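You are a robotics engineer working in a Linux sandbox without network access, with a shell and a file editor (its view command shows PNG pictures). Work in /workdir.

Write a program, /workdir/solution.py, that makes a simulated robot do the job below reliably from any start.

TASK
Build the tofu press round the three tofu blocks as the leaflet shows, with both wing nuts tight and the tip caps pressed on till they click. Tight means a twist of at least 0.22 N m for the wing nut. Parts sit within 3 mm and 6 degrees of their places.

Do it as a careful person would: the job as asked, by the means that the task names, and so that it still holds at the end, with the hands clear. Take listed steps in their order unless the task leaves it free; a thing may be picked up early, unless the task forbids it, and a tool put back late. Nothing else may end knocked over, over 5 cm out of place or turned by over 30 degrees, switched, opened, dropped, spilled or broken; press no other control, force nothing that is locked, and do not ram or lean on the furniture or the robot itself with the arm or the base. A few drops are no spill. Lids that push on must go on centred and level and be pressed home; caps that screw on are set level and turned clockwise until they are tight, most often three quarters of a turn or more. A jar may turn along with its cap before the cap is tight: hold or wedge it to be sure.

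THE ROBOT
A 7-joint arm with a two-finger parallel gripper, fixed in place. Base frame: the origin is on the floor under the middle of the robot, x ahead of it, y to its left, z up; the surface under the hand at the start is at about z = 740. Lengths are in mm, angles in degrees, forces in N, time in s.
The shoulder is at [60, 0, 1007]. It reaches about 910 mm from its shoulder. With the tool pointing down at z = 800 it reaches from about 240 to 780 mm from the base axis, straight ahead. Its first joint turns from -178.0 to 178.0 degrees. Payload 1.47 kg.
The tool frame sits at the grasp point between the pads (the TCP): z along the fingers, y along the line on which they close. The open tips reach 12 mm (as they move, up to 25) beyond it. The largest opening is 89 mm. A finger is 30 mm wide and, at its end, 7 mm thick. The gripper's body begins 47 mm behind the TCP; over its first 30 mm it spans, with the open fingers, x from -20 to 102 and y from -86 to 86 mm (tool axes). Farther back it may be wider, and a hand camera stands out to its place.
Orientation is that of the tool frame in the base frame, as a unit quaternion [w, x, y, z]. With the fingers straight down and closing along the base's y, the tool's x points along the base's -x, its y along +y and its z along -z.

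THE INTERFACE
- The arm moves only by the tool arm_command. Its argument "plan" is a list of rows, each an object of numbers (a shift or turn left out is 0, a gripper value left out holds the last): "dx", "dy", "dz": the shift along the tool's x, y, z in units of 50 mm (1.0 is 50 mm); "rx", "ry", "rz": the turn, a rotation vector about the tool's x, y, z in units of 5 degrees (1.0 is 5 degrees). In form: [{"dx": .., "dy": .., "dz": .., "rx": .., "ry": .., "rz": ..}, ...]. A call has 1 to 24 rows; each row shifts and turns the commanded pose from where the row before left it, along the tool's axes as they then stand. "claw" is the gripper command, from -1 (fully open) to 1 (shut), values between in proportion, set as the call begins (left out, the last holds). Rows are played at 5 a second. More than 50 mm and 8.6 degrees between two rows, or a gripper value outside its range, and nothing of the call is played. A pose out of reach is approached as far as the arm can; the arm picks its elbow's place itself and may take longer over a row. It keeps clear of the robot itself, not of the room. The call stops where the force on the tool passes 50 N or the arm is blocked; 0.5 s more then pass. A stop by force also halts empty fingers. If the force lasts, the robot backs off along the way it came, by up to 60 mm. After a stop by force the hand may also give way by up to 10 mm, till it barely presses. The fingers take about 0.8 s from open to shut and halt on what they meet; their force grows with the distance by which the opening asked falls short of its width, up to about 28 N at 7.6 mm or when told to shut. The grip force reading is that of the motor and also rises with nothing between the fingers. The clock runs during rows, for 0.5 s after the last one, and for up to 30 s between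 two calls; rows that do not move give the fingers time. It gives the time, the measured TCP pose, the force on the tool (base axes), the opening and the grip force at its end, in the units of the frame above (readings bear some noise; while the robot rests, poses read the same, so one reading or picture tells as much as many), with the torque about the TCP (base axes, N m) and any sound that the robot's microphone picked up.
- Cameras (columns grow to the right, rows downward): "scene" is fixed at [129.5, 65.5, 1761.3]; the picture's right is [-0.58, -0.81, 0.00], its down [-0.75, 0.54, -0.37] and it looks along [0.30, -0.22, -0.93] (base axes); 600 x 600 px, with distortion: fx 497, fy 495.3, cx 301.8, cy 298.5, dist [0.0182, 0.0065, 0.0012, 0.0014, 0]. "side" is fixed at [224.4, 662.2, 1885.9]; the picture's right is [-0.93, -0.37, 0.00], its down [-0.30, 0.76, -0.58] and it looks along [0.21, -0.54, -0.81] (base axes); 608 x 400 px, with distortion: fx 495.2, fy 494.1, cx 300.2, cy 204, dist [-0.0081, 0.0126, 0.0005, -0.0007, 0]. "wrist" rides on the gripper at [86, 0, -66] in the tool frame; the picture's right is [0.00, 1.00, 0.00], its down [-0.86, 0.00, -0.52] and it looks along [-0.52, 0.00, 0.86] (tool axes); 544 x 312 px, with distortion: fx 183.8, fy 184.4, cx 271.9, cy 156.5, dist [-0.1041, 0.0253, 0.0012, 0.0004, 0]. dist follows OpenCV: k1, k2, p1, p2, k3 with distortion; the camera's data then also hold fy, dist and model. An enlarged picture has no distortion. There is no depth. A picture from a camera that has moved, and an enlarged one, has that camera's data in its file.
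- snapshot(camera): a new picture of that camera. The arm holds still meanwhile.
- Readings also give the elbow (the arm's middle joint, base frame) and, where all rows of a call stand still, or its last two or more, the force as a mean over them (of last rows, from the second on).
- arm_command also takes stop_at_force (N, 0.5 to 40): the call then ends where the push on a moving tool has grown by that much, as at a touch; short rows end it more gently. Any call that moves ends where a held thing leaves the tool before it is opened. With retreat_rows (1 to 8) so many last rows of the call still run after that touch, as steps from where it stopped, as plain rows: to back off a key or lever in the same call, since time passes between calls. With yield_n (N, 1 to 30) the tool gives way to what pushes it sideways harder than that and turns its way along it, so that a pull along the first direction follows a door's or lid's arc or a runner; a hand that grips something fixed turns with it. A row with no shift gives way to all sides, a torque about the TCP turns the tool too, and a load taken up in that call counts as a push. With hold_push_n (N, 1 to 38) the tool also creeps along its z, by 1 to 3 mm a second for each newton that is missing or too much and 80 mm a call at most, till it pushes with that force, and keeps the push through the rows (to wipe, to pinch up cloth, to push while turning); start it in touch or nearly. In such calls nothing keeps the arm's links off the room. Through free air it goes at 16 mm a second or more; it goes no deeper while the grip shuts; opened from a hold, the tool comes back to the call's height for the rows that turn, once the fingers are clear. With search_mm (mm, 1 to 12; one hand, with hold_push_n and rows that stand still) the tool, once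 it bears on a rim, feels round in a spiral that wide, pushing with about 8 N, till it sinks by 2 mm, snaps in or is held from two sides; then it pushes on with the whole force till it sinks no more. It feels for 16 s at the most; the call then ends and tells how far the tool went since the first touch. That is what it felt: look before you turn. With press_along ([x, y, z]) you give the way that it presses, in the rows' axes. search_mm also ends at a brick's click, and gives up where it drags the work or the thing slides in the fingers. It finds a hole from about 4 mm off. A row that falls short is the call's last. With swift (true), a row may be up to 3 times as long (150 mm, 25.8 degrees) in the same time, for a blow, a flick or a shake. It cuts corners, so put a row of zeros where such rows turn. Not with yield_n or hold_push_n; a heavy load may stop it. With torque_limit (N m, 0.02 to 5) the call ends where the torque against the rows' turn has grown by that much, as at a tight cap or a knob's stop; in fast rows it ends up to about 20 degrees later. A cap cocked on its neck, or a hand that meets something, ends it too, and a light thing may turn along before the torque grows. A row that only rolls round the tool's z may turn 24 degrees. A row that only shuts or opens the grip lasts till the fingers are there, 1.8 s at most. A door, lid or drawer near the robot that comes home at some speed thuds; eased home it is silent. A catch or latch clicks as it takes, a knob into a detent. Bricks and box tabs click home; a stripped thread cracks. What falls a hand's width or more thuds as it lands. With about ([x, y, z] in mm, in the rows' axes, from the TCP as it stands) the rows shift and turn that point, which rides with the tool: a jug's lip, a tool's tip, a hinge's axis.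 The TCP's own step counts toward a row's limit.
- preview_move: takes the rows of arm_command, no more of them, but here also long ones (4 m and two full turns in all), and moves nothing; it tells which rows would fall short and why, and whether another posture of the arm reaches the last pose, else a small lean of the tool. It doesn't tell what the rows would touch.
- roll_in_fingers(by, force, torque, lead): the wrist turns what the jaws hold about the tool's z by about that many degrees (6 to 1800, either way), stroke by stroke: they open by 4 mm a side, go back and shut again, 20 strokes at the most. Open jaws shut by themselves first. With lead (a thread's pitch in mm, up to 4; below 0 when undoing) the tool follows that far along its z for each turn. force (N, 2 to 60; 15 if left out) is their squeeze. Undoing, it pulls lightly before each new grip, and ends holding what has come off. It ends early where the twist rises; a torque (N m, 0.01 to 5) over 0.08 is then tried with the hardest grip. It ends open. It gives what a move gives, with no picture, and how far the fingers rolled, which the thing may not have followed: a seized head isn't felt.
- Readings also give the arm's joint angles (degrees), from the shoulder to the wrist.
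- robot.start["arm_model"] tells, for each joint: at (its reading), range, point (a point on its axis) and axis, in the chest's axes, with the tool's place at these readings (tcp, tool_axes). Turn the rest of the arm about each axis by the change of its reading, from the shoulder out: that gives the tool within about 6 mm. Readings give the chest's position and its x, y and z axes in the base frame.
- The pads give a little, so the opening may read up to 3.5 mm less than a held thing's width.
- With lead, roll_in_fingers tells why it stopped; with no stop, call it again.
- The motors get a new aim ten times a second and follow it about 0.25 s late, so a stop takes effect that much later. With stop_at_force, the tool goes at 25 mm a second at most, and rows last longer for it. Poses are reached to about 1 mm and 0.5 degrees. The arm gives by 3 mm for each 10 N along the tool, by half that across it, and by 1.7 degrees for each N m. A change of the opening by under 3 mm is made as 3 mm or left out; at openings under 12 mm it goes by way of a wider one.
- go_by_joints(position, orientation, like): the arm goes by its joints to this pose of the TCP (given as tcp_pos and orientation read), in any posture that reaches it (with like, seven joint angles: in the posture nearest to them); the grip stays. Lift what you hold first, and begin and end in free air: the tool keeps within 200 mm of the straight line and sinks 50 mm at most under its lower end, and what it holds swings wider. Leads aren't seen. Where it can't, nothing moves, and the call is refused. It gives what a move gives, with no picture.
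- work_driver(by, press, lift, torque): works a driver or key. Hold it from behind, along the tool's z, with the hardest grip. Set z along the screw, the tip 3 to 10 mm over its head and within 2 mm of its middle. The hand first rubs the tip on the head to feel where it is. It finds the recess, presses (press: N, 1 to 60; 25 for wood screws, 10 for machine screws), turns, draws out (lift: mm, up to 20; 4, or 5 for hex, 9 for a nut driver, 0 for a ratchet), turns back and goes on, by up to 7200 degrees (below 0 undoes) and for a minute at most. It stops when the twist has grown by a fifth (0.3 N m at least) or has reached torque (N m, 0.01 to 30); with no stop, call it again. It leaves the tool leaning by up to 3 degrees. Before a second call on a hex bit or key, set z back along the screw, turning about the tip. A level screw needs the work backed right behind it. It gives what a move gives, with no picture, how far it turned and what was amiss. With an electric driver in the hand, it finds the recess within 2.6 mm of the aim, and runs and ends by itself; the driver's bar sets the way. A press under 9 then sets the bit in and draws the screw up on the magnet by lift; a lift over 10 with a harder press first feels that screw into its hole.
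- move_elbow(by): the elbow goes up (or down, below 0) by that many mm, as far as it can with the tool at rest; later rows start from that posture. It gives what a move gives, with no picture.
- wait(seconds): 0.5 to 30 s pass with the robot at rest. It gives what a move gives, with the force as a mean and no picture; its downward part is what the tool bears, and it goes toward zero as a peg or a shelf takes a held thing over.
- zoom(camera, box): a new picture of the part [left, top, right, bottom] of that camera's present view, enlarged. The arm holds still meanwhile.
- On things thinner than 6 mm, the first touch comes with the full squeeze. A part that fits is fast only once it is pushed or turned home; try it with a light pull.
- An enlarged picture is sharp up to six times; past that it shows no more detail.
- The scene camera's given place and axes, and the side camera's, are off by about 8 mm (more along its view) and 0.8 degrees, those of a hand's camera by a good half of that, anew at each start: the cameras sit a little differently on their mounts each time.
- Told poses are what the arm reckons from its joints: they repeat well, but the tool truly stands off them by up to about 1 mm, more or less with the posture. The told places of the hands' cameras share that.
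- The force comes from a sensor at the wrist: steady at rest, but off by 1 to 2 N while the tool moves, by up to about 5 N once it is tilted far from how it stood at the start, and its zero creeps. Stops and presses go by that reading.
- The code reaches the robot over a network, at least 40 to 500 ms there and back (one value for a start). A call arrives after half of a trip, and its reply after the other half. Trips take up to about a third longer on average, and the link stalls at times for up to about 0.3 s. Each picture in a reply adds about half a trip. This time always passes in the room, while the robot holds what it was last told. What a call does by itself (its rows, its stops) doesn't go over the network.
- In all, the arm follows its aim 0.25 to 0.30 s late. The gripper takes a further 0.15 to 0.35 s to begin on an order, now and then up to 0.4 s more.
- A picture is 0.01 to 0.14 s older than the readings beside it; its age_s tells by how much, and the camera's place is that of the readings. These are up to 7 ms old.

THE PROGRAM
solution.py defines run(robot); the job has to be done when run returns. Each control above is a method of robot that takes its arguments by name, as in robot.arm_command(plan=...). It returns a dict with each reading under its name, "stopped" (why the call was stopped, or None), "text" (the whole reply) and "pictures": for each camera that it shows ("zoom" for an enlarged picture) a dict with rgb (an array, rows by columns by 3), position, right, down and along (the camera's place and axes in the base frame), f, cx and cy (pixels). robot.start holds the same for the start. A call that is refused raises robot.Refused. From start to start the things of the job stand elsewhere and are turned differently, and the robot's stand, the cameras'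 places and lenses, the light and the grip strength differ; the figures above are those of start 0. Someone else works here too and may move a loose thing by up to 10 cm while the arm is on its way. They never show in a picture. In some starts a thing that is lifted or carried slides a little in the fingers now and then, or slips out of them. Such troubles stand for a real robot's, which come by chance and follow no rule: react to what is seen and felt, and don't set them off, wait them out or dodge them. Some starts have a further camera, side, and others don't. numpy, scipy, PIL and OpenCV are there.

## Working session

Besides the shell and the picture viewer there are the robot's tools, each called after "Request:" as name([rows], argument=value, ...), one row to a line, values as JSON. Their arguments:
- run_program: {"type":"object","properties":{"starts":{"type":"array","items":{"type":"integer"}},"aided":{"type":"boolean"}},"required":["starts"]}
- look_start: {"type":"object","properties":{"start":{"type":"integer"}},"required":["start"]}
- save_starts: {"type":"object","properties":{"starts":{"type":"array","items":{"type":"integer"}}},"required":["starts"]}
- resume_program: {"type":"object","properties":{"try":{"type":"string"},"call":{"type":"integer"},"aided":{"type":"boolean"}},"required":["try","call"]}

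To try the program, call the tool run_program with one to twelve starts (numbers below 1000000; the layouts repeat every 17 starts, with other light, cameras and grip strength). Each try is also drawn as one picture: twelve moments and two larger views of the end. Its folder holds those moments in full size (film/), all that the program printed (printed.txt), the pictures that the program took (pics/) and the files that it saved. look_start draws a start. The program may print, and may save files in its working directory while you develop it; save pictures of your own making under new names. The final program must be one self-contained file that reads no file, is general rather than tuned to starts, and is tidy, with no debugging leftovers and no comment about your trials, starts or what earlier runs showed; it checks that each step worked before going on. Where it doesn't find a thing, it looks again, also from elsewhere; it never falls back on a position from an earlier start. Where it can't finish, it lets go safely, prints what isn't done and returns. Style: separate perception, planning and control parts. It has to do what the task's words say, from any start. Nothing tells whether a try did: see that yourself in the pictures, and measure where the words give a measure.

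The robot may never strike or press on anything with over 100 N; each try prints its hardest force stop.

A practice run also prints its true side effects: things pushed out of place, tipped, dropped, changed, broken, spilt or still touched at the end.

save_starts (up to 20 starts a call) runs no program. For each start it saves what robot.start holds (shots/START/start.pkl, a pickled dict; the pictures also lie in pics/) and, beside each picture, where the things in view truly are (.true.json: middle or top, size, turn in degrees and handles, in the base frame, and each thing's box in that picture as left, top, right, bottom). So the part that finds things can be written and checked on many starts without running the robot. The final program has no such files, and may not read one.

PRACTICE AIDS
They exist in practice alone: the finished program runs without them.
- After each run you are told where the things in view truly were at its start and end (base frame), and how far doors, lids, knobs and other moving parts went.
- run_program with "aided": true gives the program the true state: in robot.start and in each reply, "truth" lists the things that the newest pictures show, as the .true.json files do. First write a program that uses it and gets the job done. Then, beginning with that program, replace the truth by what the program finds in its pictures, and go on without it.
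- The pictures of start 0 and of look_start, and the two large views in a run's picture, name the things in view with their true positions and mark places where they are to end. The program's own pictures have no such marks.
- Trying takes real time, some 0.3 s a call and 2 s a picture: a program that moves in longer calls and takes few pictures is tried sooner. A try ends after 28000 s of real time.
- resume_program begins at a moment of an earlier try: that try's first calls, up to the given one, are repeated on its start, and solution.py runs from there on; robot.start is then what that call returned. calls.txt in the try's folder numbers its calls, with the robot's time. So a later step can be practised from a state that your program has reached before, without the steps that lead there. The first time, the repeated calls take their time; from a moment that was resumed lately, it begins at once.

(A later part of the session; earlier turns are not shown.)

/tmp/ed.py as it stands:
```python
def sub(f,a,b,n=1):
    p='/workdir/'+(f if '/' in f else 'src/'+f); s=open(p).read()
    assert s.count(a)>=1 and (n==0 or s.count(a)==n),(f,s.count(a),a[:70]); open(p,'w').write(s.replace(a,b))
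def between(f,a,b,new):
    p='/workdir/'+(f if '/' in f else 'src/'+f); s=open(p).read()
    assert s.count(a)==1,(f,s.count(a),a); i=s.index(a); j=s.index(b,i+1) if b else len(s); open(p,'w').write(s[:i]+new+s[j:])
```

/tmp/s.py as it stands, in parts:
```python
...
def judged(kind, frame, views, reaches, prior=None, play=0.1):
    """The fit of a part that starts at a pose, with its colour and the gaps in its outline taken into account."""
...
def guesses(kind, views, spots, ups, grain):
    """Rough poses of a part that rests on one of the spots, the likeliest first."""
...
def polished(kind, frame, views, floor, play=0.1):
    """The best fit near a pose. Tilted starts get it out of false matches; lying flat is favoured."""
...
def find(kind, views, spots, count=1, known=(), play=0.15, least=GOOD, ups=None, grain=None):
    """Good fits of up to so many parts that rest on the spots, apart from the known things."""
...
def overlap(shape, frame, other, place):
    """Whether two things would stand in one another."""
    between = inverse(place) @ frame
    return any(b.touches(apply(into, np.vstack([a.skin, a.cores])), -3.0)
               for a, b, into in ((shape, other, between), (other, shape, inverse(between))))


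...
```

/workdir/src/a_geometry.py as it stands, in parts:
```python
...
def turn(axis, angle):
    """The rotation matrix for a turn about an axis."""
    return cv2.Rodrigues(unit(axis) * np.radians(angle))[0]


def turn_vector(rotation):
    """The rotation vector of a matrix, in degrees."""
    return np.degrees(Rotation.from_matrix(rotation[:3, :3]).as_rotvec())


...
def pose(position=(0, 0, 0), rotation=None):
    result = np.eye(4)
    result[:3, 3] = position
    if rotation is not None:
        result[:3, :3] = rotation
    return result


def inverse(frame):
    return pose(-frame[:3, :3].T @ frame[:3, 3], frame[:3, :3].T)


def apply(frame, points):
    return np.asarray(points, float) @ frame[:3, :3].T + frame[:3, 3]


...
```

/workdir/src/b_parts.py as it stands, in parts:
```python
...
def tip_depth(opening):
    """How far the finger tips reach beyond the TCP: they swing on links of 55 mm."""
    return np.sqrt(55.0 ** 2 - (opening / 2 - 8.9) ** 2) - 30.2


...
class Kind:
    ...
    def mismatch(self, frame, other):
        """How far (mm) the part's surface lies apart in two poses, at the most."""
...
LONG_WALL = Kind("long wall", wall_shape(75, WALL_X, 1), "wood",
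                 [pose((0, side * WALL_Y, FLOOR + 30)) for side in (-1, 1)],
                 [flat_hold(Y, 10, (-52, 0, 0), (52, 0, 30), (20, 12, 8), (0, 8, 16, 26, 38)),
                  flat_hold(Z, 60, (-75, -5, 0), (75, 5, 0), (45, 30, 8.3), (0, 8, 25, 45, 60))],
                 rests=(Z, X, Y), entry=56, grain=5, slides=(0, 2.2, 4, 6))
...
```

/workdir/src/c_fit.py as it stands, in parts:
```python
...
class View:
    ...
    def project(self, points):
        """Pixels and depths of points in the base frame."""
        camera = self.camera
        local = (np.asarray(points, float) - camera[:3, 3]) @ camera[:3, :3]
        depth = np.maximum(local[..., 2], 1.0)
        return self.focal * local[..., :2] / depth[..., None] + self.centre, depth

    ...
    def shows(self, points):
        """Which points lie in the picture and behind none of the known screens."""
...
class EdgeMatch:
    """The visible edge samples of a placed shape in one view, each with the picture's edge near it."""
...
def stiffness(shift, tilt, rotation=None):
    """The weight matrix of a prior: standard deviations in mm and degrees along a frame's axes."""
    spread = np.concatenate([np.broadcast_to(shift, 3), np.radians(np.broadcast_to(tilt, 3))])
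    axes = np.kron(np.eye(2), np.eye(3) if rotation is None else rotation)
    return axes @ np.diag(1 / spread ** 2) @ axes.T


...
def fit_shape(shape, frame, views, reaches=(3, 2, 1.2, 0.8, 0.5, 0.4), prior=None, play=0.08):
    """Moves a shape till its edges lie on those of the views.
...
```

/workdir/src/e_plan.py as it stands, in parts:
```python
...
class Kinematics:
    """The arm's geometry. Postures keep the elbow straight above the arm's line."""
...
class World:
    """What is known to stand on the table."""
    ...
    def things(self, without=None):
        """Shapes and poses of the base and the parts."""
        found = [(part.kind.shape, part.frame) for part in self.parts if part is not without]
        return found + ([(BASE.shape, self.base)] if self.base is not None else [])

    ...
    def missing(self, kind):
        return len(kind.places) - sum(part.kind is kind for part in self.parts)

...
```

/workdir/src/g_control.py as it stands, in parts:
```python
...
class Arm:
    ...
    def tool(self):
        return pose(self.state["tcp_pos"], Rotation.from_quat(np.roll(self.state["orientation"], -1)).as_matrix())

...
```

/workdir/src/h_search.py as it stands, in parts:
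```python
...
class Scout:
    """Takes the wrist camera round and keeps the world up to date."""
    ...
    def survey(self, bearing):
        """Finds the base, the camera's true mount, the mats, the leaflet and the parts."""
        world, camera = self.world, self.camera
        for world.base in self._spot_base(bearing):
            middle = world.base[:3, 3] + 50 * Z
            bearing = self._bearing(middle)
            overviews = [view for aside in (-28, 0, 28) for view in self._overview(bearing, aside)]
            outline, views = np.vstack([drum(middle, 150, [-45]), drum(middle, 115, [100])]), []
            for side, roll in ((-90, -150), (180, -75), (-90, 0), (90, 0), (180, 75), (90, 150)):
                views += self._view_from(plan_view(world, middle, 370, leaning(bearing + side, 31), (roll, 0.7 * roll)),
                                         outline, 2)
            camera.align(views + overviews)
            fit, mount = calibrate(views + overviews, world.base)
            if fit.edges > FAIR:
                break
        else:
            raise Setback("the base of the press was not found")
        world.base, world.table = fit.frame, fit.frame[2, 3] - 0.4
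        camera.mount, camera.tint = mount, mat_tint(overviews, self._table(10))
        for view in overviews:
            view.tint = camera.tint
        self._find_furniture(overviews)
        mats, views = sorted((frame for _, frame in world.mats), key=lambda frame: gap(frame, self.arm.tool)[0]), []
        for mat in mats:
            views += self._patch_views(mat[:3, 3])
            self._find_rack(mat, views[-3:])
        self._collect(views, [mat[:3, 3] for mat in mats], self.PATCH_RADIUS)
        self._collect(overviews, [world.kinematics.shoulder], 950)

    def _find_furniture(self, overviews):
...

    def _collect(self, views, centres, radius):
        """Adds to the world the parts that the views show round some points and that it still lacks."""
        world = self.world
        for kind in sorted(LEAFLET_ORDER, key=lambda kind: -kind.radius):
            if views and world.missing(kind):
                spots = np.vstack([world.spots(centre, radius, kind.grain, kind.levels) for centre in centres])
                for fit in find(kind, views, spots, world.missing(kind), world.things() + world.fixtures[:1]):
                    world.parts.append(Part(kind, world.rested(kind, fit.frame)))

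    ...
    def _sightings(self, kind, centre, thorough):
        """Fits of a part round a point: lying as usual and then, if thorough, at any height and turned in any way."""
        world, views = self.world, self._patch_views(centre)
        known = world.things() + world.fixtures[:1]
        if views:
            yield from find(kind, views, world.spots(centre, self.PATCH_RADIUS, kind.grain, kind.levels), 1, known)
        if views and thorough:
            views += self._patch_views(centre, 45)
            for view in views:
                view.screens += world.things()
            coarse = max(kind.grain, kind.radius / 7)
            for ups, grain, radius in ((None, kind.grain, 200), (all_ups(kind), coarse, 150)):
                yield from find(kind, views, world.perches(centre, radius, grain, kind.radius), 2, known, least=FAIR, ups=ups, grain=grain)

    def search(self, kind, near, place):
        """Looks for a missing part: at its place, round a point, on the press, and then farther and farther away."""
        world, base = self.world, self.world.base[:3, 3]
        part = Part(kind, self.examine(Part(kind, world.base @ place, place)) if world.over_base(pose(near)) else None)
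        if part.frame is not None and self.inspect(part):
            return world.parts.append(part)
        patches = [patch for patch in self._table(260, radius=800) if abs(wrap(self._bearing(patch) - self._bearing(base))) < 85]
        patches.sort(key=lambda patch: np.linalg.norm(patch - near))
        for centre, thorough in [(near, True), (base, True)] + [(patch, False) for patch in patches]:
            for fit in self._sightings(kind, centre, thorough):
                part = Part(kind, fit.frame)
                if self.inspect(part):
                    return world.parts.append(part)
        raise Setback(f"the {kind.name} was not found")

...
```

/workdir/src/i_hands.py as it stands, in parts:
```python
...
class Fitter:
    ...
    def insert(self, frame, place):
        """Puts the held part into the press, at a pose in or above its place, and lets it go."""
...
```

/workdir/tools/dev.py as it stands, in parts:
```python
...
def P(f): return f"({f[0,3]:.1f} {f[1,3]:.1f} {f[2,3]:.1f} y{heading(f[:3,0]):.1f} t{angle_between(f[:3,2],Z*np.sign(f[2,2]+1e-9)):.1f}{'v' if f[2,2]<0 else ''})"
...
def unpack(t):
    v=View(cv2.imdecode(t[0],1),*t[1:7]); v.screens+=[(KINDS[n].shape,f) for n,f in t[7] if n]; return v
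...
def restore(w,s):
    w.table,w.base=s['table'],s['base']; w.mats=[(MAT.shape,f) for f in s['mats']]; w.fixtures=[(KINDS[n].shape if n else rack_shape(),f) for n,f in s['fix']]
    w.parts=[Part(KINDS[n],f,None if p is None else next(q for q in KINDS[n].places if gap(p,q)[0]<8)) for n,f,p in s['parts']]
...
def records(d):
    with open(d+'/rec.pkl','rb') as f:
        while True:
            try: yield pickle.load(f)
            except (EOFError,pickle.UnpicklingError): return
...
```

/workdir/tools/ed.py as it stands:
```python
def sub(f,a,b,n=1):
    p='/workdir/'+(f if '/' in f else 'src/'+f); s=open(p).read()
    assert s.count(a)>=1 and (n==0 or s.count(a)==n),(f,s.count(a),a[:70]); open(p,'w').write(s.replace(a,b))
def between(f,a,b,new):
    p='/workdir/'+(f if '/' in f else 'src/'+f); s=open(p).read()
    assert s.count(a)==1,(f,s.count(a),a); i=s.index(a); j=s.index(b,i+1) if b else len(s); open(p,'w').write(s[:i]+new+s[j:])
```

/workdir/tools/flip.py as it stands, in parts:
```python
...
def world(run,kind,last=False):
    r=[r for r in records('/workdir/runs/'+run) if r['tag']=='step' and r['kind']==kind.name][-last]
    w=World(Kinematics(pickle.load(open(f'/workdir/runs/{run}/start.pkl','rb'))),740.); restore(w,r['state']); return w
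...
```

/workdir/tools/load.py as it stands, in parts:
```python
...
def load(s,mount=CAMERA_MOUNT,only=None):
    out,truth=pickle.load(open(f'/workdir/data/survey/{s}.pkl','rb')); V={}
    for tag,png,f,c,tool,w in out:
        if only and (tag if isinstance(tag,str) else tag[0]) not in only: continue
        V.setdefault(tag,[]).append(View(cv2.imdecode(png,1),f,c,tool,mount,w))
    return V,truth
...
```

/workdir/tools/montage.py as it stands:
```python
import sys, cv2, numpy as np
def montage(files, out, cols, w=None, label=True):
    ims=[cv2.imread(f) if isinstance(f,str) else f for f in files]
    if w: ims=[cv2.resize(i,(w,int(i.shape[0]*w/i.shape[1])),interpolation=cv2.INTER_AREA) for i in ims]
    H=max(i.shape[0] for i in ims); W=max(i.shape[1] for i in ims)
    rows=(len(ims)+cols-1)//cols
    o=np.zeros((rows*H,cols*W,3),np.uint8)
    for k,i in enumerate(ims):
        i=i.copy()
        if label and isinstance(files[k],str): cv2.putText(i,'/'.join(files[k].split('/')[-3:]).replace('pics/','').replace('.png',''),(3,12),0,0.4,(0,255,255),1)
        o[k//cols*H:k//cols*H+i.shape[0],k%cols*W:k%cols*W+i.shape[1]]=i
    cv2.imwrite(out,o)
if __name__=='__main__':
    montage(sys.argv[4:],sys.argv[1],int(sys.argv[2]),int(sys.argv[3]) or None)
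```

```bash
cd /workdir && cat > /tmp/w.py <<'E'
import sys; sys.path.insert(0,'/workdir/tools')
from dev import *
d='/workdir/runs/033_start150'
R=list(records(d))
r=next(r for r in R if r['tag']=='collect'); views=[unpack(v) for v in r['views']]; s=r['state']
true=[r['frame'] for r in R if r['tag']=='inspect' and r['kind']=='wing nut' and r['frame'][0,3]>700][0]
print(P(true),true[2,:3],[P(m) for m in s['mats']],s['table'])
w=World(Kinematics(pickle.load(open(d+'/start.pkl','rb'))),740); restore(w,s)
print([bool(v.shows(true[None,:3,3])[0]) for v in views])
f=polished(NUT,true,views,w.table); print('polished',f.score,f.edges,f.looks,P(f.frame))
spots=np.vstack([w.spots(c,230,NUT.grain,NUT.levels) for c in r['centres']])
print('nearest spot',np.linalg.norm(spots[:,:2]-true[:2,3],axis=1).min())
g=guesses(NUT,views,spots,NUT.rests+NUT.leans,NUT.grain)
print(len(g),[(i,round(NUT.mismatch(x,true),1)) for i,x in enumerate(g) if gap(x,true)[0]<15][:20])
ims=[]
for v in views:
    if v.shows(true[None,:3,3])[0]:
        p=v.project(true[None,:3,3])[0][0]; ims.append(cv2.resize(cv2.getRectSubPix(v.rgb,(120,120),tuple(map(float,p))),(300,300)))
cv2.imwrite('/tmp/m.png',np.hstack(ims)[...,::-1])
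E
python /tmp/w.py
```

```text
(721.7 20.2 754.1 y141.4 t36.0) [ 0.59 -0.05  0.81] ['(611.0 102.1 744.9 y45.0 t0.0)', '(243.4 518.4 744.9 y60.1 t0.0)'] 739.9147965531033
[True, False, False, True, True, True]
polished 0.3783938826626615 0.5053932665132208 0.7487117611860049 (721.6 20.8 754.0 y142.4 t38.7)
nearest spot 1.6722003780256187
8463 [(194, np.float64(5.0)), (301, np.float64(6.4)), (326, np.float64(6.7)), (354, np.float64(9.9)), (394, np.float64(43.7)), (430, np.float64(55.3)), (439, np.float64(40.3)), (480, np.float64(55.1)), (500, np.float64(11.7)), (512, np.float64(21.8)), (534, np.float64(37.9)), (537, np.float64(22.1)), (575, np.float64(42.9)), (661, np.float64(40.6)), (667, np.float64(10.2)), (711, np.float64(71.2)), (713, np.float64(41.1)), (718, np.float64(54.8)), (721, np.float64(54.0)), (735, np.float64(15.0))]
```

View /tmp/m.png

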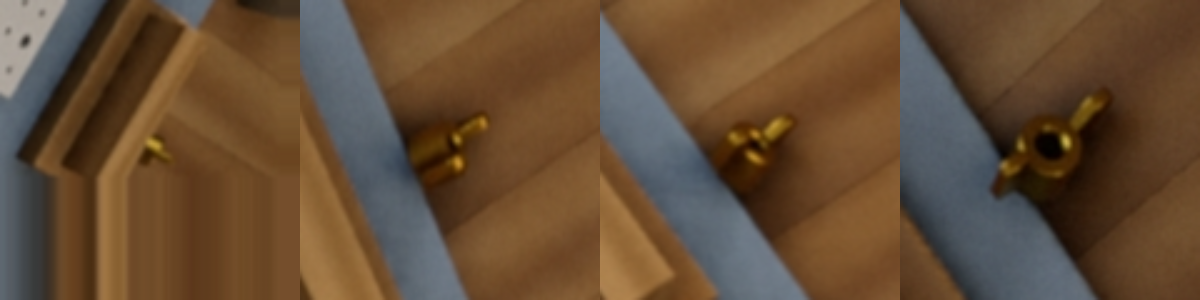

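```bash
cd /workdir && cat >> /tmp/w.py <<'E'
s2=next(r for r in R if r['tag']=='step')['state']; restore(w,s2)
known=[(a,b) for a,b in w.things() if a is not WASHER.shape and a is not CAP.shape]+w.fixtures[:1]
fr=g[:900]; k=0
while fr and k<30:
    fr=list(itertools.dropwhile(lambda f:any(overlap(NUT.shape,f,a,b) for a,b in known),fr))
    if not fr: break
    f0=fr[0]; t=time.time(); j=judged(NUT,f0,views,3*np.array([.8,.6,.4,.25]),(f0,stiffness(3.75,15)),0.15)
    print(k,P(f0),f'{j.score:.2f} {time.time()-t:.2f}s'); k+=1
    fr=[f for f in fr if gap(f,f0)[0]>15]
E
python /tmp/w.py | tail -32
```

```text
(721.7 20.2 754.1 y141.4 t36.0) [ 0.59 -0.05  0.81] ['(611.0 102.1 744.9 y45.0 t0.0)', '(243.4 518.4 744.9 y60.1 t0.0)'] 739.9147965531033
[True, False, False, True, True, True]
polished 0.3783938826626615 0.5053932665132208 0.7487117611860049 (721.6 20.8 754.0 y142.4 t38.7)
nearest spot 1.6722003780256187
8463 [(194, np.float64(5.0)), (301, np.float64(6.4)), (326, np.float64(6.7)), (354, np.float64(9.9)), (394, np.float64(43.7)), (430, np.float64(55.3)), (439, np.float64(40.3)), (480, np.float64(55.1)), (500, np.float64(11.7)), (512, np.float64(21.8)), (534, np.float64(37.9)), (537, np.float64(22.1)), (575, np.float64(42.9)), (661, np.float64(40.6)), (667, np.float64(10.2)), (711, np.float64(71.2)), (713, np.float64(41.1)), (718, np.float64(54.8)), (721, np.float64(54.0)), (735, np.float64(15.0))]
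0 (648.0 7.1 749.9 y140.0 t0.0) 0.32 0.02s
1 (723.0 22.1 753.1 y140.0 t29.9) 0.33 0.03s
2 (639.0 -1.9 758.6 y150.0 t90.0) 0.10 0.02s
3 (498.0 -16.9 749.9 y140.0 t0.0) 0.09 0.02s
4 (537.0 -55.9 749.9 y140.0 t0.0) 0.09 0.02s
5 (85.4 423.4 759.8 y-30.0 t0.0v) 0.11 0.02s
6 (741.0 208.1 752.9 y-70.0 t29.9) 0.10 0.03s
7 (645.0 40.1 759.8 y-40.0 t0.0v) 0.11 0.03s
8 (543.0 -61.9 763.1 y-60.0 t29.9) 0.06 0.02s
9 (555.0 -73.9 749.9 y140.0 t0.0) 0.06 0.02s
10 (633.0 13.1 762.9 y140.0 t29.9) 0.12 0.02s
11 (660.0 -7.9 748.0 y-160.0 t47.8v) 0.07 0.02s
12 (172.4 363.4 748.6 y-40.0 t90.0) 0.05 0.02s
13 (822.0 58.1 759.9 y170.0 t0.0) 0.08 0.02s
14 (202.4 354.4 752.9 y150.0 t29.9) 0.09 0.02s
15 (103.4 411.4 752.9 y150.0 t29.9) 0.08 0.02s
16 (393.0 139.1 759.9 y40.0 t0.0) 0.11 0.02s
17 (67.4 432.4 758.6 y130.0 t90.0) 0.06 0.02s
18 (417.0 160.1 753.1 y-140.0 t29.9) 0.10 0.02s
19 (187.4 354.4 748.6 y-20.0 t90.0) 0.06 0.02s
20 (684.0 271.1 748.0 y110.0 t47.8v) 0.10 0.03s
21 (352.4 597.4 748.6 y-50.0 t90.0) 0.10 0.03s
22 (70.4 420.4 748.6 y-50.0 t90.0) 0.07 0.02s
```

```bash
cd /workdir && python - <<'E'
import sys; sys.path.insert(0,'tools')
from ed import *
sub('h_search.py','''        self._collect(views, [mat[:3, 3] for mat in mats], self.PATCH_RADIUS)
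        self._collect(overviews, [world.kinematics.shoulder], 950)
''','''        self._collect(views, [mat[:3, 3] for mat in mats], self.PATCH_RADIUS, GOOD)
        self._collect(overviews, [world.kinematics.shoulder], 950, GOOD)
        for view in views:
            view.screens += world.things()
        self._collect(views, [mat[:3, 3] for mat in mats], self.PATCH_RADIUS, FAIR)
''')
sub('h_search.py','def _collect(self, views, centres, radius):','def _collect(self, views, centres, radius, least):')
sub('h_search.py','world.missing(kind), world.things() + world.fixtures[:1]):','world.missing(kind), world.things() + world.fixtures[:1], least=least):')
sub('h_search.py','kind.grain, kind.levels), 1, known)\n','kind.grain, kind.levels), 1, known, least=FAIR)\n')
sub('h_search.py','''        for centre, thorough in [(near, True), (base, True)] + [(patch, False) for patch in patches]:
''','''        likely = [near] + [spot for spot in [base] + [frame[:3, 3] for _, frame in world.mats] if (spot != near).any()]
        for centre, thorough in [(spot, True) for spot in likely] + [(patch, False) for patch in patches]:
''')
sub('h_search.py','round a point, on the press, and then farther and farther away.','round a point, on the press and the mats, and then all over the table.')
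E
cat > /tmp/w2.py <<'E'
import sys; sys.path.insert(0,'/workdir/tools')
from dev import *
d='/workdir/runs/033_start150'
R=[r for r in itertools.islice(records(d),8)]
r=next(r for r in R if r['tag']=='collect'); views=[unpack(v) for v in r['views']]
w=World(Kinematics(pickle.load(open(d+'/start.pkl','rb'))),740); restore(w,next(r for r in R if r['tag']=='step')['state'])
s=Scout.__new__(Scout); s.world=w; print(len(w.parts))
for v in views: v.screens+=w.things()
t=time.time(); s._collect(views,r['centres'],230,FAIR); print(len(w.parts),P(w.parts[-1].frame),time.time()-t)
# false alarms: each kind searched once more though all are there
for k in LEAFLET_ORDER:
    spots=np.vstack([w.spots(c,230,k.grain,k.levels) for c in r['centres']]); t=time.time()
    print(k.name,[(P(f.frame),round(f.score,2)) for f in find(k,views,spots,1,w.things()+w.fixtures[:1],least=0.15)],round(time.time()-t))
E
python /tmp/w2.py; grep -v "^  #" runs/033_start152/log.txt | sed -n '/== long wall/,/== short wall/p' | cut -c1-150
```

```text
15
16 (721.7 20.8 753.8 y142.3 t38.5) 18.847643613815308
drain plate [] 9
tofu block [('(407.3 668.4 779.4 y45.9 t19.5)', np.float64(0.25))] 14
long wall [('(292.8 607.2 781.1 y150.2 t5.3)', np.float64(0.21))] 23
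short wall [('(475.8 -0.2 766.2 y135.2 t8.9)', np.float64(0.17))] 19
press block [('(433.0 27.3 755.4 y135.0 t34.2v)', np.float64(0.16))] 18
cross bar [('(165.0 390.0 757.1 y-30.0 t69.6)', np.float64(0.43))] 15
nylon washer [('(416.7 655.0 754.9 y-123.8 t65.2)', np.float64(0.23))] 19
wing nut [] 20
tip cap [('(206.4 586.7 747.3 y-31.2 t90.0v)', np.float64(0.18))] 11
== long wall [  0. -34.]
 inspect long wall 0.60 (239.9 748.7 779.5 y143.9 t0.0) moved 0.6
 plan long wall (284.9 715.9 813.0 y143.9 t45.0v) load[16.   -0.   62.64] w10 open24 1.4s
 glance d[-0.09 -0.06  0.  ] r[ 0.01 -0.    0.  ]
 held long wall 0.49 d[-0.02  0.07  0.  ] r[ 0.    0.   -0.01] 0.1s
 carried True [ 29.  18.   0. 147.  -1. -30.   0.]
 held long wall 0.51 d[-0.01 -0.1  -0.  ] r[-0.01  0.01  0.01] 0.1s
 SETBACK the long wall needs another grip
== long wall [  0. -34.]
 inspect long wall 0.63 (569.7 289.7 779.5 y-150.2 t0.0) moved 1.4
 plan long wall (569.7 289.7 822.7 y29.8 t0.0v) load[ 0.   -0.   42.66] w10 open24 0.0s
 glance d[-0.01  0.01  0.01] r[-0.   -0.01 -0.01]
 held long wall 0.54 d[-0.02 -0.19 -0.  ] r[-0.   -0.05  0.  ] 0.1s
 carried True [ 46.  13.   5. 114.  -2.  53.  41.]
 held long wall 0.57 d[-0.03  0.03 -0.  ] r[-0.   -0.07 -0.01] 0.1s
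 base d[-0.21  0.26  0.  ] r[ 0.   -0.   -0.05]
 settle d[-0.19  0.21 -0.12] r[ 0.32  0.14 -0.08]
 feel long wall h-0.3 calls 2 at [ -0.31 -33.62  51.71] aim [ -0.24 -33.74  52.  ]
 examine long wall 0.75 d[ 0.02  0.09 -0.88] a0.4
== long wall [ 0. 34.]
 inspect long wall 0.64 (275.3 797.1 779.2 y144.0 t0.0) moved 0.9
 plan long wall (309.2 765.0 822.8 y147.4 t22.3v) load[38.   -0.   51.24] w10 open30 0.4s
 glance d[-0.1  0.   0. ] r[ 0.01 -0.   -0.03]
 held long wall 0.43 d[  7.63   0.1  -10.53] r[ 0.01 17.27 -0.01] 0.6s
 carried True [ 79.  22. -25. 103.  16.  64.  37.]
 held long wall 0.41 d[0.02 0.2  0.  ] r[0.   0.02 0.  ] 0.1s
 base d[0.13 0.32 0.  ] r[ 0.   -0.   -0.07]
 settle d[ 0.26  0.03 -0.  ] r[-0.01 -0.08  0.22]
 feel long wall h33.7 calls 7 at [ 0.78 34.84 83.69] aim [ 0.17 34.31 50.  ]
 held long wall 0.54 d[-0.    0.09  0.  ] r[0.   0.01 0.01] 0.1s
 base d[0.23 0.21 0.  ] r[ 0.   -0.   -0.04]
 feel long wall h31.4 calls 19 at [-0.88 34.62 81.41] aim [ 0.25 34.21 50.  ]
 held long wall 0.54 d[-0.   0.1 -0. ] r[0.   0.01 0.05] 0.1s
 base d[0.24 0.28 0.  ] r[ 0.   -0.   -0.15]
 feel long wall h27.5 calls 43 at [ 2.81 33.66 77.59] aim [ 0.32 34.27 50.  ]
 held long wall 0.59 d[ 1.1  -0.28  6.44] r[-0.01 -2.89  0.1 ] 0.1s
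 SETBACK the long wall does not go in
 carried True [ 50.  26. -23. 102.  11.  58.  -8.]
 held long wall 0.47 d[-11.6   -0.53  13.58] r[ -0.01 -19.97  -0.32] 0.5s
 follow 0.69 d[ 0.04 -0.07  0.05] r[-0.    0.    0.01]
 examine tofu block 0.72 d[-0.24 -0.48 -0.98] a0.7
 examine tofu block 0.70 d[ 1.3  -0.57 -0.68] a0.5
 examine tofu block 0.70 d[ 0.29 -0.36 -0.74] a0.3
== long wall [ 0. 34.]
 inspect long wall 0.07 (571.6 286.9 773.2 y-150.2 t30.6) moved 51.5
 find long wall (582.5 268.4 755.1 y29.9 t90.0v)0.70 1s
 plan long wall (585.4 270.1 774.3 y29.9 t10.0v) load[ 0.   -0.   19.56] w60 open74 1.6s
 glance d[0.06 0.04 0.09] r[ 0.   -0.04 -0.03]
 held long wall 0.57 d[-0.04 -0.14 -0.  ] r[-0.   -0.06  0.02] 0.1s
 carried True [28. 42.  2. 83. -2. 65.  1.]
 held long wall 0.55 d[-0.03 -0.03 -0.  ] r[-0.   -0.08  0.01] 0.1s
 SETBACK the long wall needs another grip
== long wall [ 0. 34.]
 inspect long wall 0.64 (570.2 290.1 754.9 y29.8 t90.0) moved 0.6
 plan long wall (573.1 291.8 774.3 y29.8 t10.0v) load[ 0.   -0.   19.56] w60 open74 0.1s
 glance d[ 0.16  0.04 -0.1 ] r[ 0.    0.01 -0.03]
 held long wall 0.56 d[ 0.05 -0.2  -0.  ] r[-0.   -0.13 -0.05] 0.1s
 carried True [ 75.  29. -28. 130. -90.  65. 157.]
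 held long wall 0.62 d[-0.01  0.09 -0.  ] r[-0.   -0.   -0.04] 0.1s
 SETBACK the long wall needs another grip
== long wall [ 0. 34.]
 inspect long wall 0.55 (546.6 187.7 824.6 y127.8 t90.0) moved 1.0
 plan long wall (524.3 149.1 832.9 y60.0 t80.0v) load[ 0.  -0.  45.3] w10 open24 0.1s
 glance d[0.   0.09 0.05] r[-0.12  0.   -0.01]
 held long wall 0.56 d[-0.   -0.15  0.  ] r[-0.   -0.06 -0.01] 0.1s
 carried True [46. 28.  9. 91.  3. 68. 42.]
 held long wall 0.62 d[-0.02 -0.   -0.  ] r[-0.   -0.05 -0.04] 0.1s
 base d[-0.21  0.49  0.  ] r[ 0. -0. -0.]
 settle d[-0.11  0.03  0.44] r[ 0.19 -0.12 -0.13]
 feel long wall h-0.7 calls 8 at [ 0.57 34.54 51.24] aim [-0.21 34.49 52.  ]
 examine long wall 0.75 d[-0.32  0.23 -0.57] a0.2
== short wall [-58.   0.]
```

```bash
cd /workdir && cat tools/see.py; python - <<'E'
import sys; sys.path.insert(0,'/workdir/tools')
from dev import *
print([(r['call'],r['tag']) for r in records('/workdir/runs/033_start152') if 380<r['call']<545])
E
grep -n "" runs/033_start152/log.txt | sed -n '/plan long wall (309.2/,/feel long wall h33.7/p' | cut -d: -f2- | cut -c1-170
```

```text
"""see.py size run:call[:tag] ... -> /tmp/m.png crops of recorded views with the fitted model"""
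import sys; sys.path.insert(0,'/workdir/tools')
from dev import *
from load import crop,show
from montage import montage
size=int(sys.argv[1]); ims=[]
for a in sys.argv[2:]:
    d,c,*t=a.split(':'); import glob
    d=glob.glob(f'/workdir/runs/{d.split("_")[0]}_start{d.split("_")[1]}')[0]
    r=min((r for r in records(d) if r['views'] and (not t or r['tag']==t[0])),key=lambda r:abs(r['call']-int(c)))
    for v in map(unpack,r['views'][-4:]):
        if 'kind' in r and r.get('frame') is not None and size<400:
            f=v.tool@r['frame'] if r['tag']=='held' else r['frame']; ims.append(crop(v,KINDS[r['kind']].shape,f,size))
        else: a=show(v); ims.append(cv2.resize(a,(size,size*a.shape[0]//a.shape[1]),interpolation=cv2.INTER_AREA))
montage(ims,'/tmp/m.png',min(len(ims),max(1,1100//size)))
[(383, 'base'), (395, 'examine'), (395, 'step'), (401, 'inspect'), (405, 'glance'), (413, 'held'), (419, 'held'), (423, 'base'), (438, 'held'), (442, 'base'), (467, 'held'), (471, 'base'), (520, 'held'), (527, 'held')]
 plan long wall (309.2 765.0 822.8 y147.4 t22.3v) load[38.   -0.   51.24] w10 open30 0.4s
  #402 arm1 {'claw': 0.32} t615 [284.6,716.8,932.8] F[-0.65,-0.13,0.07] T-0.04 w30.4 g0.1  
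  #403 go_  t617 [307.7,756.6,842.7] F[-0.6,-0.1,0.2] T-0.03 w30.4 g0.2  
  #404 wai  t618 [307.8,756.6,842.8] F[-0.67,-0.13,0.26] T-0.03 w30.4 g0.1  
 glance d[-0.1  0.   0. ] r[ 0.01 -0.   -0.03]
  #406 arm4 {'stop_at_force': 4} t620 [308.5,762.8,829.0] F[-0.7,0.0,0.3] T-0.03 w30.4 g0.1  
  #407 arm6 {'stop_at_force': 4} t622 [309.8,765.3,823.0] F[-0.71,0.09,0.44] T-0.02 w30.4 g0.1  
  #408 arm1 {'claw': 1.0} t624 [309.4,764.9,823.4] F[-1.06,-0.46,0.43] T-0.12 w12.2 g28.4  
  #409 arm5  t626 [309.5,765.3,847.7] F[-0.76,0.01,-0.22] T-0.03 w10.8 g27.7  
  #410 wai  t627 [309.5,765.3,847.7] F[-0.75,0.02,-0.18] T-0.04 w10.8 g27.9  
 held long wall 0.43 d[  7.63   0.1  -10.53] r[ 0.01 17.27 -0.01] 0.6s
  #414 arm24  t635 [338.3,470.9,891.1] F[-0.9,0.0,-0.3] T0.0 w10.5 g27.5  
  #415 arm3  t636 [335.4,455.5,890.4] F[-0.81,-0.11,-0.49] T0.02 w10.5 g27.6  
 carried True [ 79.  22. -25. 103.  16.  64.  37.]
  #416 wai  t637 [335.4,455.6,890.5] F[-0.71,0.14,-0.6] T0.02 w10.5 g28.4  
 held long wall 0.41 d[0.02 0.2  0.  ] r[0.   0.02 0.  ] 0.1s
 base d[0.13 0.32 0.  ] r[ 0.   -0.   -0.07]
  #424 arm4  t642 [335.7,456.3,890.7] F[-0.72,0.11,-0.38] T0.01 w10.5 g28.4  
  #425 arm4  t644 [334.9,455.9,890.8] F[-0.74,-0.04,-0.57] T0.0 w10.5 g28.2  
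  #426 arm4  t645 [335.1,456.1,891.1] F[-0.69,0.0,-0.45] T0.0 w10.5 g28.3  
 settle d[ 0.26  0.03 -0.  ] r[-0.01 -0.08  0.22]
  #427 arm24 {'stop_at_force': 3} t649 [334.6,456.8,871.6] F[-0.7,0.3,0.3] T0.03 w10.5 g28.7 STOP stopped in row 16: the force on the tool changed by as much as was asked
  #428 arm4  t651 [334.2,455.7,875.2] F[-0.62,0.14,-0.56] T0.0 w10.5 g27.4  
  #429 arm24 {'stop_at_force': 3} t652 [334.1,456.2,871.5] F[-1.2,0.1,0.5] T0.01 w10.5 g27.8 STOP stopped in row 5: the force on the tool changed by as much as was asked;
  #430 arm4  t654 [335.6,454.7,874.5] F[-0.53,0.05,-0.3] T0.0 w10.5 g27.4  
  #431 arm24 {'stop_at_force': 3} t656 [335.1,455.2,870.7] F[-0.7,0.0,0.2] T0.01 w10.5 g28.5 STOP stopped in row 5: the force on the tool changed by as much as was asked;
  #432 arm4  t657 [335.8,456.7,873.3] F[-0.59,0.03,-0.48] T0.0 w10.5 g28.3  
  #433 arm24 {'stop_at_force': 3} t659 [335.3,456.9,870.8] F[-0.7,0.0,0.6] T-0.01 w10.1 g27.9 STOP stopped in row 5: the force on the tool changed by as much as was asked
 feel long wall h33.7 calls 7 at [ 0.78 34.84 83.69] aim [ 0.17 34.31 50.  ]
```

```bash
cd /workdir && cat > /tmp/h.py <<'E'
import sys; sys.path.insert(0,'/workdir/tools')
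from dev import *
R={r['call']:r for r in records('/workdir/runs/033_start152') if r['tag']=='held' and 400<r['call']<530}
ims=[]
for c in (413,438,520,527):
    r=R[c]; v=unpack(r['views'][-1]); im=np.clip(255*(v.rgb/255.)**0.6,0,255).astype(np.uint8)
    for f,col in ((R[413]['load'],(0,120,255)),(r['frame'],(0,255,0))):
        m=EdgeMatch(LONG_WALL.shape,v.tool@f,v,1)
        for p in m.pixels: cv2.circle(im,tuple(int(x) for x in p),1,col,-1)
    a=np.zeros((380,600,3),np.uint8); s=min(600/im.shape[1],380/im.shape[0]); im=cv2.resize(im,None,fx=s,fy=s,interpolation=cv2.INTER_AREA); a[:im.shape[0],:im.shape[1]]=im[:380,:600]; ims.append(a)
cv2.imwrite('/tmp/m.png',np.vstack([np.hstack(ims[:2]),np.hstack(ims[2:])])[...,::-1])
E
python /tmp/h.py
```

```text
(no output)
```

View /tmp/m.png

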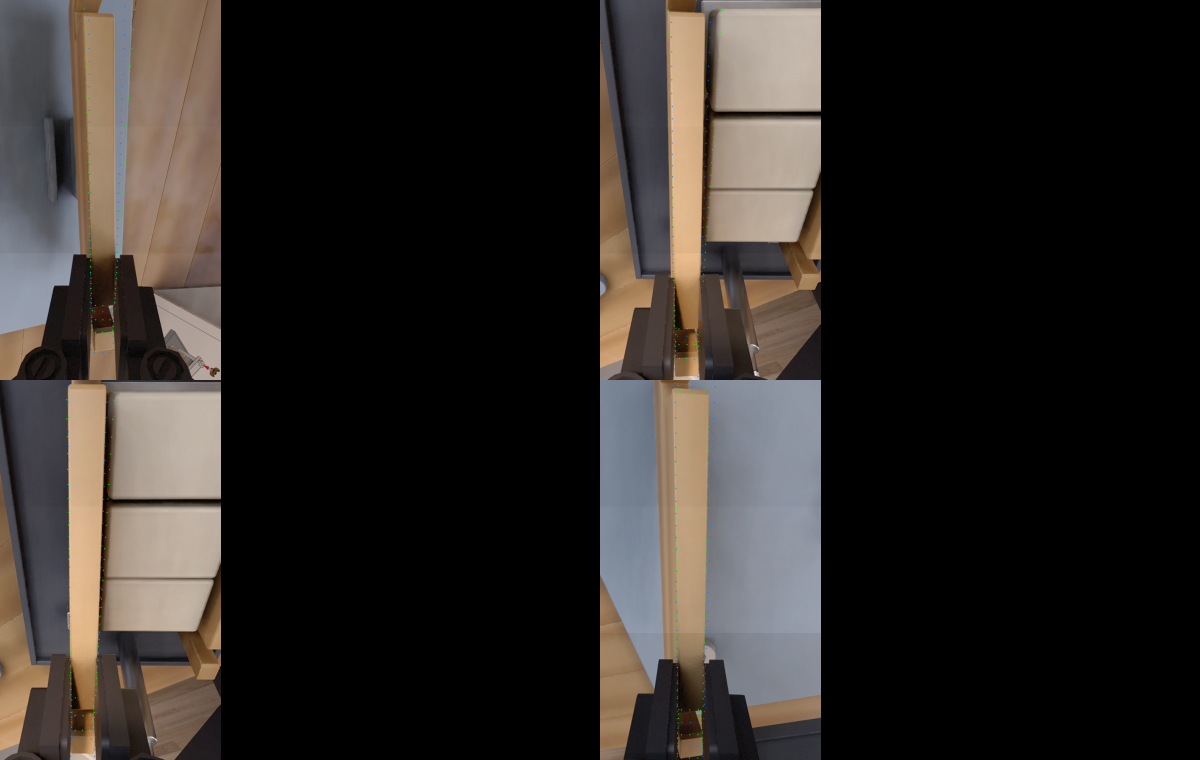

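```bash
cd /workdir && cat > /tmp/h.py <<'E'
import sys; sys.path.insert(0,'/workdir/tools')
from dev import *
R={r['call']:r for r in records('/workdir/runs/033_start152') if r['tag']=='held' and 400<r['call']<530}
ims=[]
for c in (413,419,438,520,527):
    r=R[c]; v=unpack(r['views'][-1]); im=np.clip(255*(v.rgb/255.)**0.7,0,255).astype(np.uint8)
    s=620/im.shape[0]; im=cv2.resize(im,None,fx=s,fy=s,interpolation=cv2.INTER_AREA)
    for f,col in ((R[413]['load'],(0,0,255)),(r['frame'],(0,255,0))):
        m=EdgeMatch(LONG_WALL.shape,v.tool@f,v,1)
        for p in m.pixels: cv2.circle(im,tuple(int(x*s) for x in p),1,col,-1)
    w=im.shape[1]//2; ims.append(im[:620,w-110:w+110])
    print(c,r['frame'][:3,3],turn_vector(r['frame']@inverse(R[413]['load'])))
cv2.imwrite('/tmp/m.png',np.hstack(ims)[...,::-1])
E
python /tmp/h.py
```

```text
413 [45.65  0.1  41.26] [ 0.01 17.27 -0.01]
419 [45.67  0.3  41.26] [ 0.01 17.29 -0.01]
438 [45.67  0.39 41.26] [ 0.01 17.3   0.  ]
520 [46.76  0.22 47.7 ] [-0.01 14.42  0.15]
527 [35.16 -0.31 61.28] [-0.01 -5.54 -0.18]
```

View /tmp/m.png

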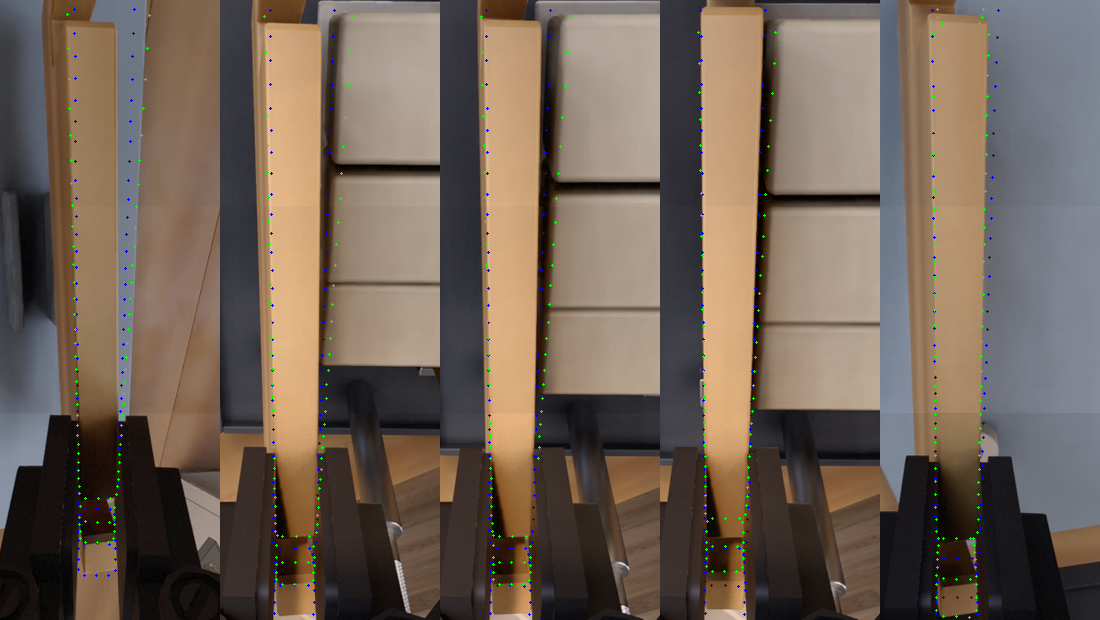

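```bash
cd /workdir && grep -n "def stiffness" -A8 src/c_fit.py; grep -n "def fit_shape" -A32 src/c_fit.py; grep -h "plan long wall" runs/0*_start{16,118,135,152}/log.txt | cut -c1-110; cat > /tmp/h2.py <<'E'
import sys; sys.path.insert(0,'/workdir/tools')
from dev import *
R={r['call']:r for r in records('/workdir/runs/033_start152') if r['tag']=='held' and 400<r['call']<530}
load=R[413]['load']
for c in (413,419,438,467,520,527):
    v=unpack(R[c]['views'][-1]); tool=v.tool; out=[]
    pivot=pose((0,0,tip_depth(v.opening)-5))
    for roll,pitch in itertools.product((-8,-4,0,4,8),(0,-8)):
        st=pivot@pose(rotation=turn(X,roll)@turn(Y,pitch))@inverse(pivot)@load
        f=fit_shape(LONG_WALL.shape,tool@st,[v],(3,2.5,2,1.5,1,.6,.4),(tool@st,stiffness((2,2,2),(3,5,3),tool[:3,:3])))
        l=inverse(tool)@f.frame; out.append((round(f.edges,2),roll,pitch,str(apply(l@inverse(load),pivot[:3,3])-pivot[:3,3]),str(turn_vector(l@inverse(load)))))
    print(c,*sorted(out)[::-1][:2])
E
python /tmp/h2.py
```

```text
113:def stiffness(shift, tilt, rotation=None):
114-    """The weight matrix of a prior: standard deviations in mm and degrees along a frame's axes."""
115-    spread = np.concatenate([np.broadcast_to(shift, 3), np.radians(np.broadcast_to(tilt, 3))])
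116-    axes = np.kron(np.eye(2), np.eye(3) if rotation is None else rotation)
117-    return axes @ np.diag(1 / spread ** 2) @ axes.T
118-
119-
120-@dataclass
121-class Fit:
134:def fit_shape(shape, frame, views, reaches=(3, 2, 1.2, 0.8, 0.5, 0.4), prior=None, play=0.08):
135-    """Moves a shape till its edges lie on those of the views.
136-
137-    The prior is a pose and its stiffness. Each view may shift a little (play), as the arm's own
138-    idea of its pose is not exact.
139-    """
140-    anchor, hold = prior or (frame, stiffness(10, 15))
141-    count = len(views)
142-    shifts = np.zeros((count, 3))
143-    for reach in reaches:
144-        matches = [EdgeMatch(shape, shifted(frame, s), view, reach) for s, view in zip(shifts, views)]
145-        jacobians = [match.jacobian(frame[:3, 3]) for match in matches]
146-        for spread in (reach, reach / 2, reach / 3):
147-            matrix = np.diag(np.r_[np.zeros(6), np.full(3 * count, (play if count > 1 else 1e-3) ** -2)])
148-            matrix[:6, :6] = hold
149-            pull = matrix @ np.concatenate([offset(frame, anchor), -shifts.ravel()])
150-            for i, (match, jacobian) in enumerate(zip(matches, jacobians)):
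151-                columns = np.r_[0:6, 6 + 3 * i:9 + 3 * i]
152-                rows = np.hstack([jacobian, match.slopes])
153-                weighted = rows.T * match.trust(spread)
154-                matrix[np.ix_(columns, columns)] += weighted @ rows
155-                pull[columns] += weighted @ match.offsets
156-            step = np.linalg.solve(matrix, pull)
157-            frame, shifts = nudged(frame, step), shifts + step[6:].reshape(-1, 3)
158-            for match, jacobian, shift in zip(matches, jacobians, step[6:].reshape(-1, 3)):
159-                match.offsets = match.offsets - jacobian @ step[:6] - match.slopes @ shift
160-    matches = [EdgeMatch(shape, shifted(frame, s), view, 0.4 + shape.slack) for s, view in zip(shifts, views)]
161-    weight = sum(match.weight.sum() for match in matches)
162-    return Fit(frame, float(sum(match.weight @ match.support for match in matches) / (weight + 3)), matches)
 plan long wall (285.1 717.7 812.9 y143.9 t45.0v) load[16.   -0.   62.64] w10 open24 1.4s
 plan long wall (581.2 303.1 822.6 y29.9 t0.0v) load[ 0.   -0.   42.66] w10 open24 0.0s
 plan long wall (559.2 320.6 822.6 y26.2 t0.0v) load[ 0.   -0.   42.66] w10 open24 0.0s
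 plan long wall (280.7 785.9 821.9 y146.1 t25.5v) load[ 8.   -0.   44.49] w10 open26 0.4s
 plan long wall (303.0 772.0 820.9 y145.1 t25.0v) load[38.   -0.   42.66] w10 open31 0.1s
 plan long wall (314.6 766.0 822.3 y150.6 t24.8v) load[38.  -0.  55.1] w10 open30 0.1s
 plan long wall (271.6 794.2 822.8 y150.1 t26.8v) load[-8.   -0.   43.75] w10 open25 0.2s
 plan long wall (288.7 784.3 822.0 y148.1 t25.5v) load[16.   -0.   45.27] w10 open26 0.1s
 plan long wall (297.4 779.6 822.0 y148.3 t25.5v) load[26.   -0.   46.17] w10 open26 0.2s
 plan long wall (279.2 792.5 822.9 y150.5 t26.8v) load[ 0.  -0.  45.3] w10 open25 0.1s
 plan long wall (286.1 716.4 813.1 y143.8 t45.0v) load[16.   -0.   62.64] w10 open24 1.5s
 plan long wall (570.3 290.0 822.8 y30.0 t0.0v) load[ 0.   -0.   42.66] w10 open24 0.0s
 plan long wall (281.7 784.7 822.1 y146.1 t25.5v) load[ 8.   -0.   44.49] w10 open26 0.4s
 plan long wall (284.9 715.9 813.0 y143.9 t45.0v) load[16.   -0.   62.64] w10 open24 1.4s
 plan long wall (569.7 289.7 822.7 y29.8 t0.0v) load[ 0.   -0.   42.66] w10 open24 0.0s
 plan long wall (309.2 765.0 822.8 y147.4 t22.3v) load[38.   -0.   51.24] w10 open30 0.4s
 plan long wall (585.4 270.1 774.3 y29.9 t10.0v) load[ 0.   -0.   19.56] w60 open74 1.6s
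 plan long wall (573.1 291.8 774.3 y29.8 t10.0v) load[ 0.   -0.   19.56] w60 open74 0.1s
 plan long wall (524.3 149.1 832.9 y60.0 t80.0v) load[ 0.  -0.  45.3] w10 open24 0.1s
413 (0.57, 8, -8, '[-1.07 -0.77  3.68]', '[ 9.29 -3.36  0.25]') (0.49, 8, 0, '[ 3.43 -1.12  0.17]', '[ 7.38 -3.11 -0.  ]')
419 (0.68, 8, -8, '[-0.49 -0.42  3.63]', '[ 6.64 -4.55  0.52]') (0.67, 4, -8, '[-0.59 -0.19  3.62]', '[ 3.05 -4.38 -0.24]')
438 (0.7, 4, -8, '[-1.13 -0.28  3.5 ]', '[ 4.03 -2.43  0.2 ]') (0.7, 0, 0, '[ 1.68 -0.45 -0.08]', '[ 0.2   1.59 -0.63]')
467 (0.73, 0, 0, '[ 1.19 -0.14  2.38]', '[ 0.69 -2.24 -0.13]') (0.73, 0, -8, '[-1.07 -0.05  3.5 ]', '[-0.09 -1.25 -0.3 ]')
520 (0.73, 0, 0, '[ 1.11 -0.11  2.3 ]', '[ 0.07  0.15 -0.04]') (0.73, -4, 0, '[1.8  0.28 1.69]', '[-3.88  0.53 -0.75]')
527 (0.59, 8, -8, '[-1.36 -0.72  5.51]', '[10.15  0.14  1.02]') (0.57, 8, 0, '[ 0.35 -0.81  4.31]', '[9.91 0.25 0.96]')grep: runs/0*_start16/log.txt: No such file or directory
```

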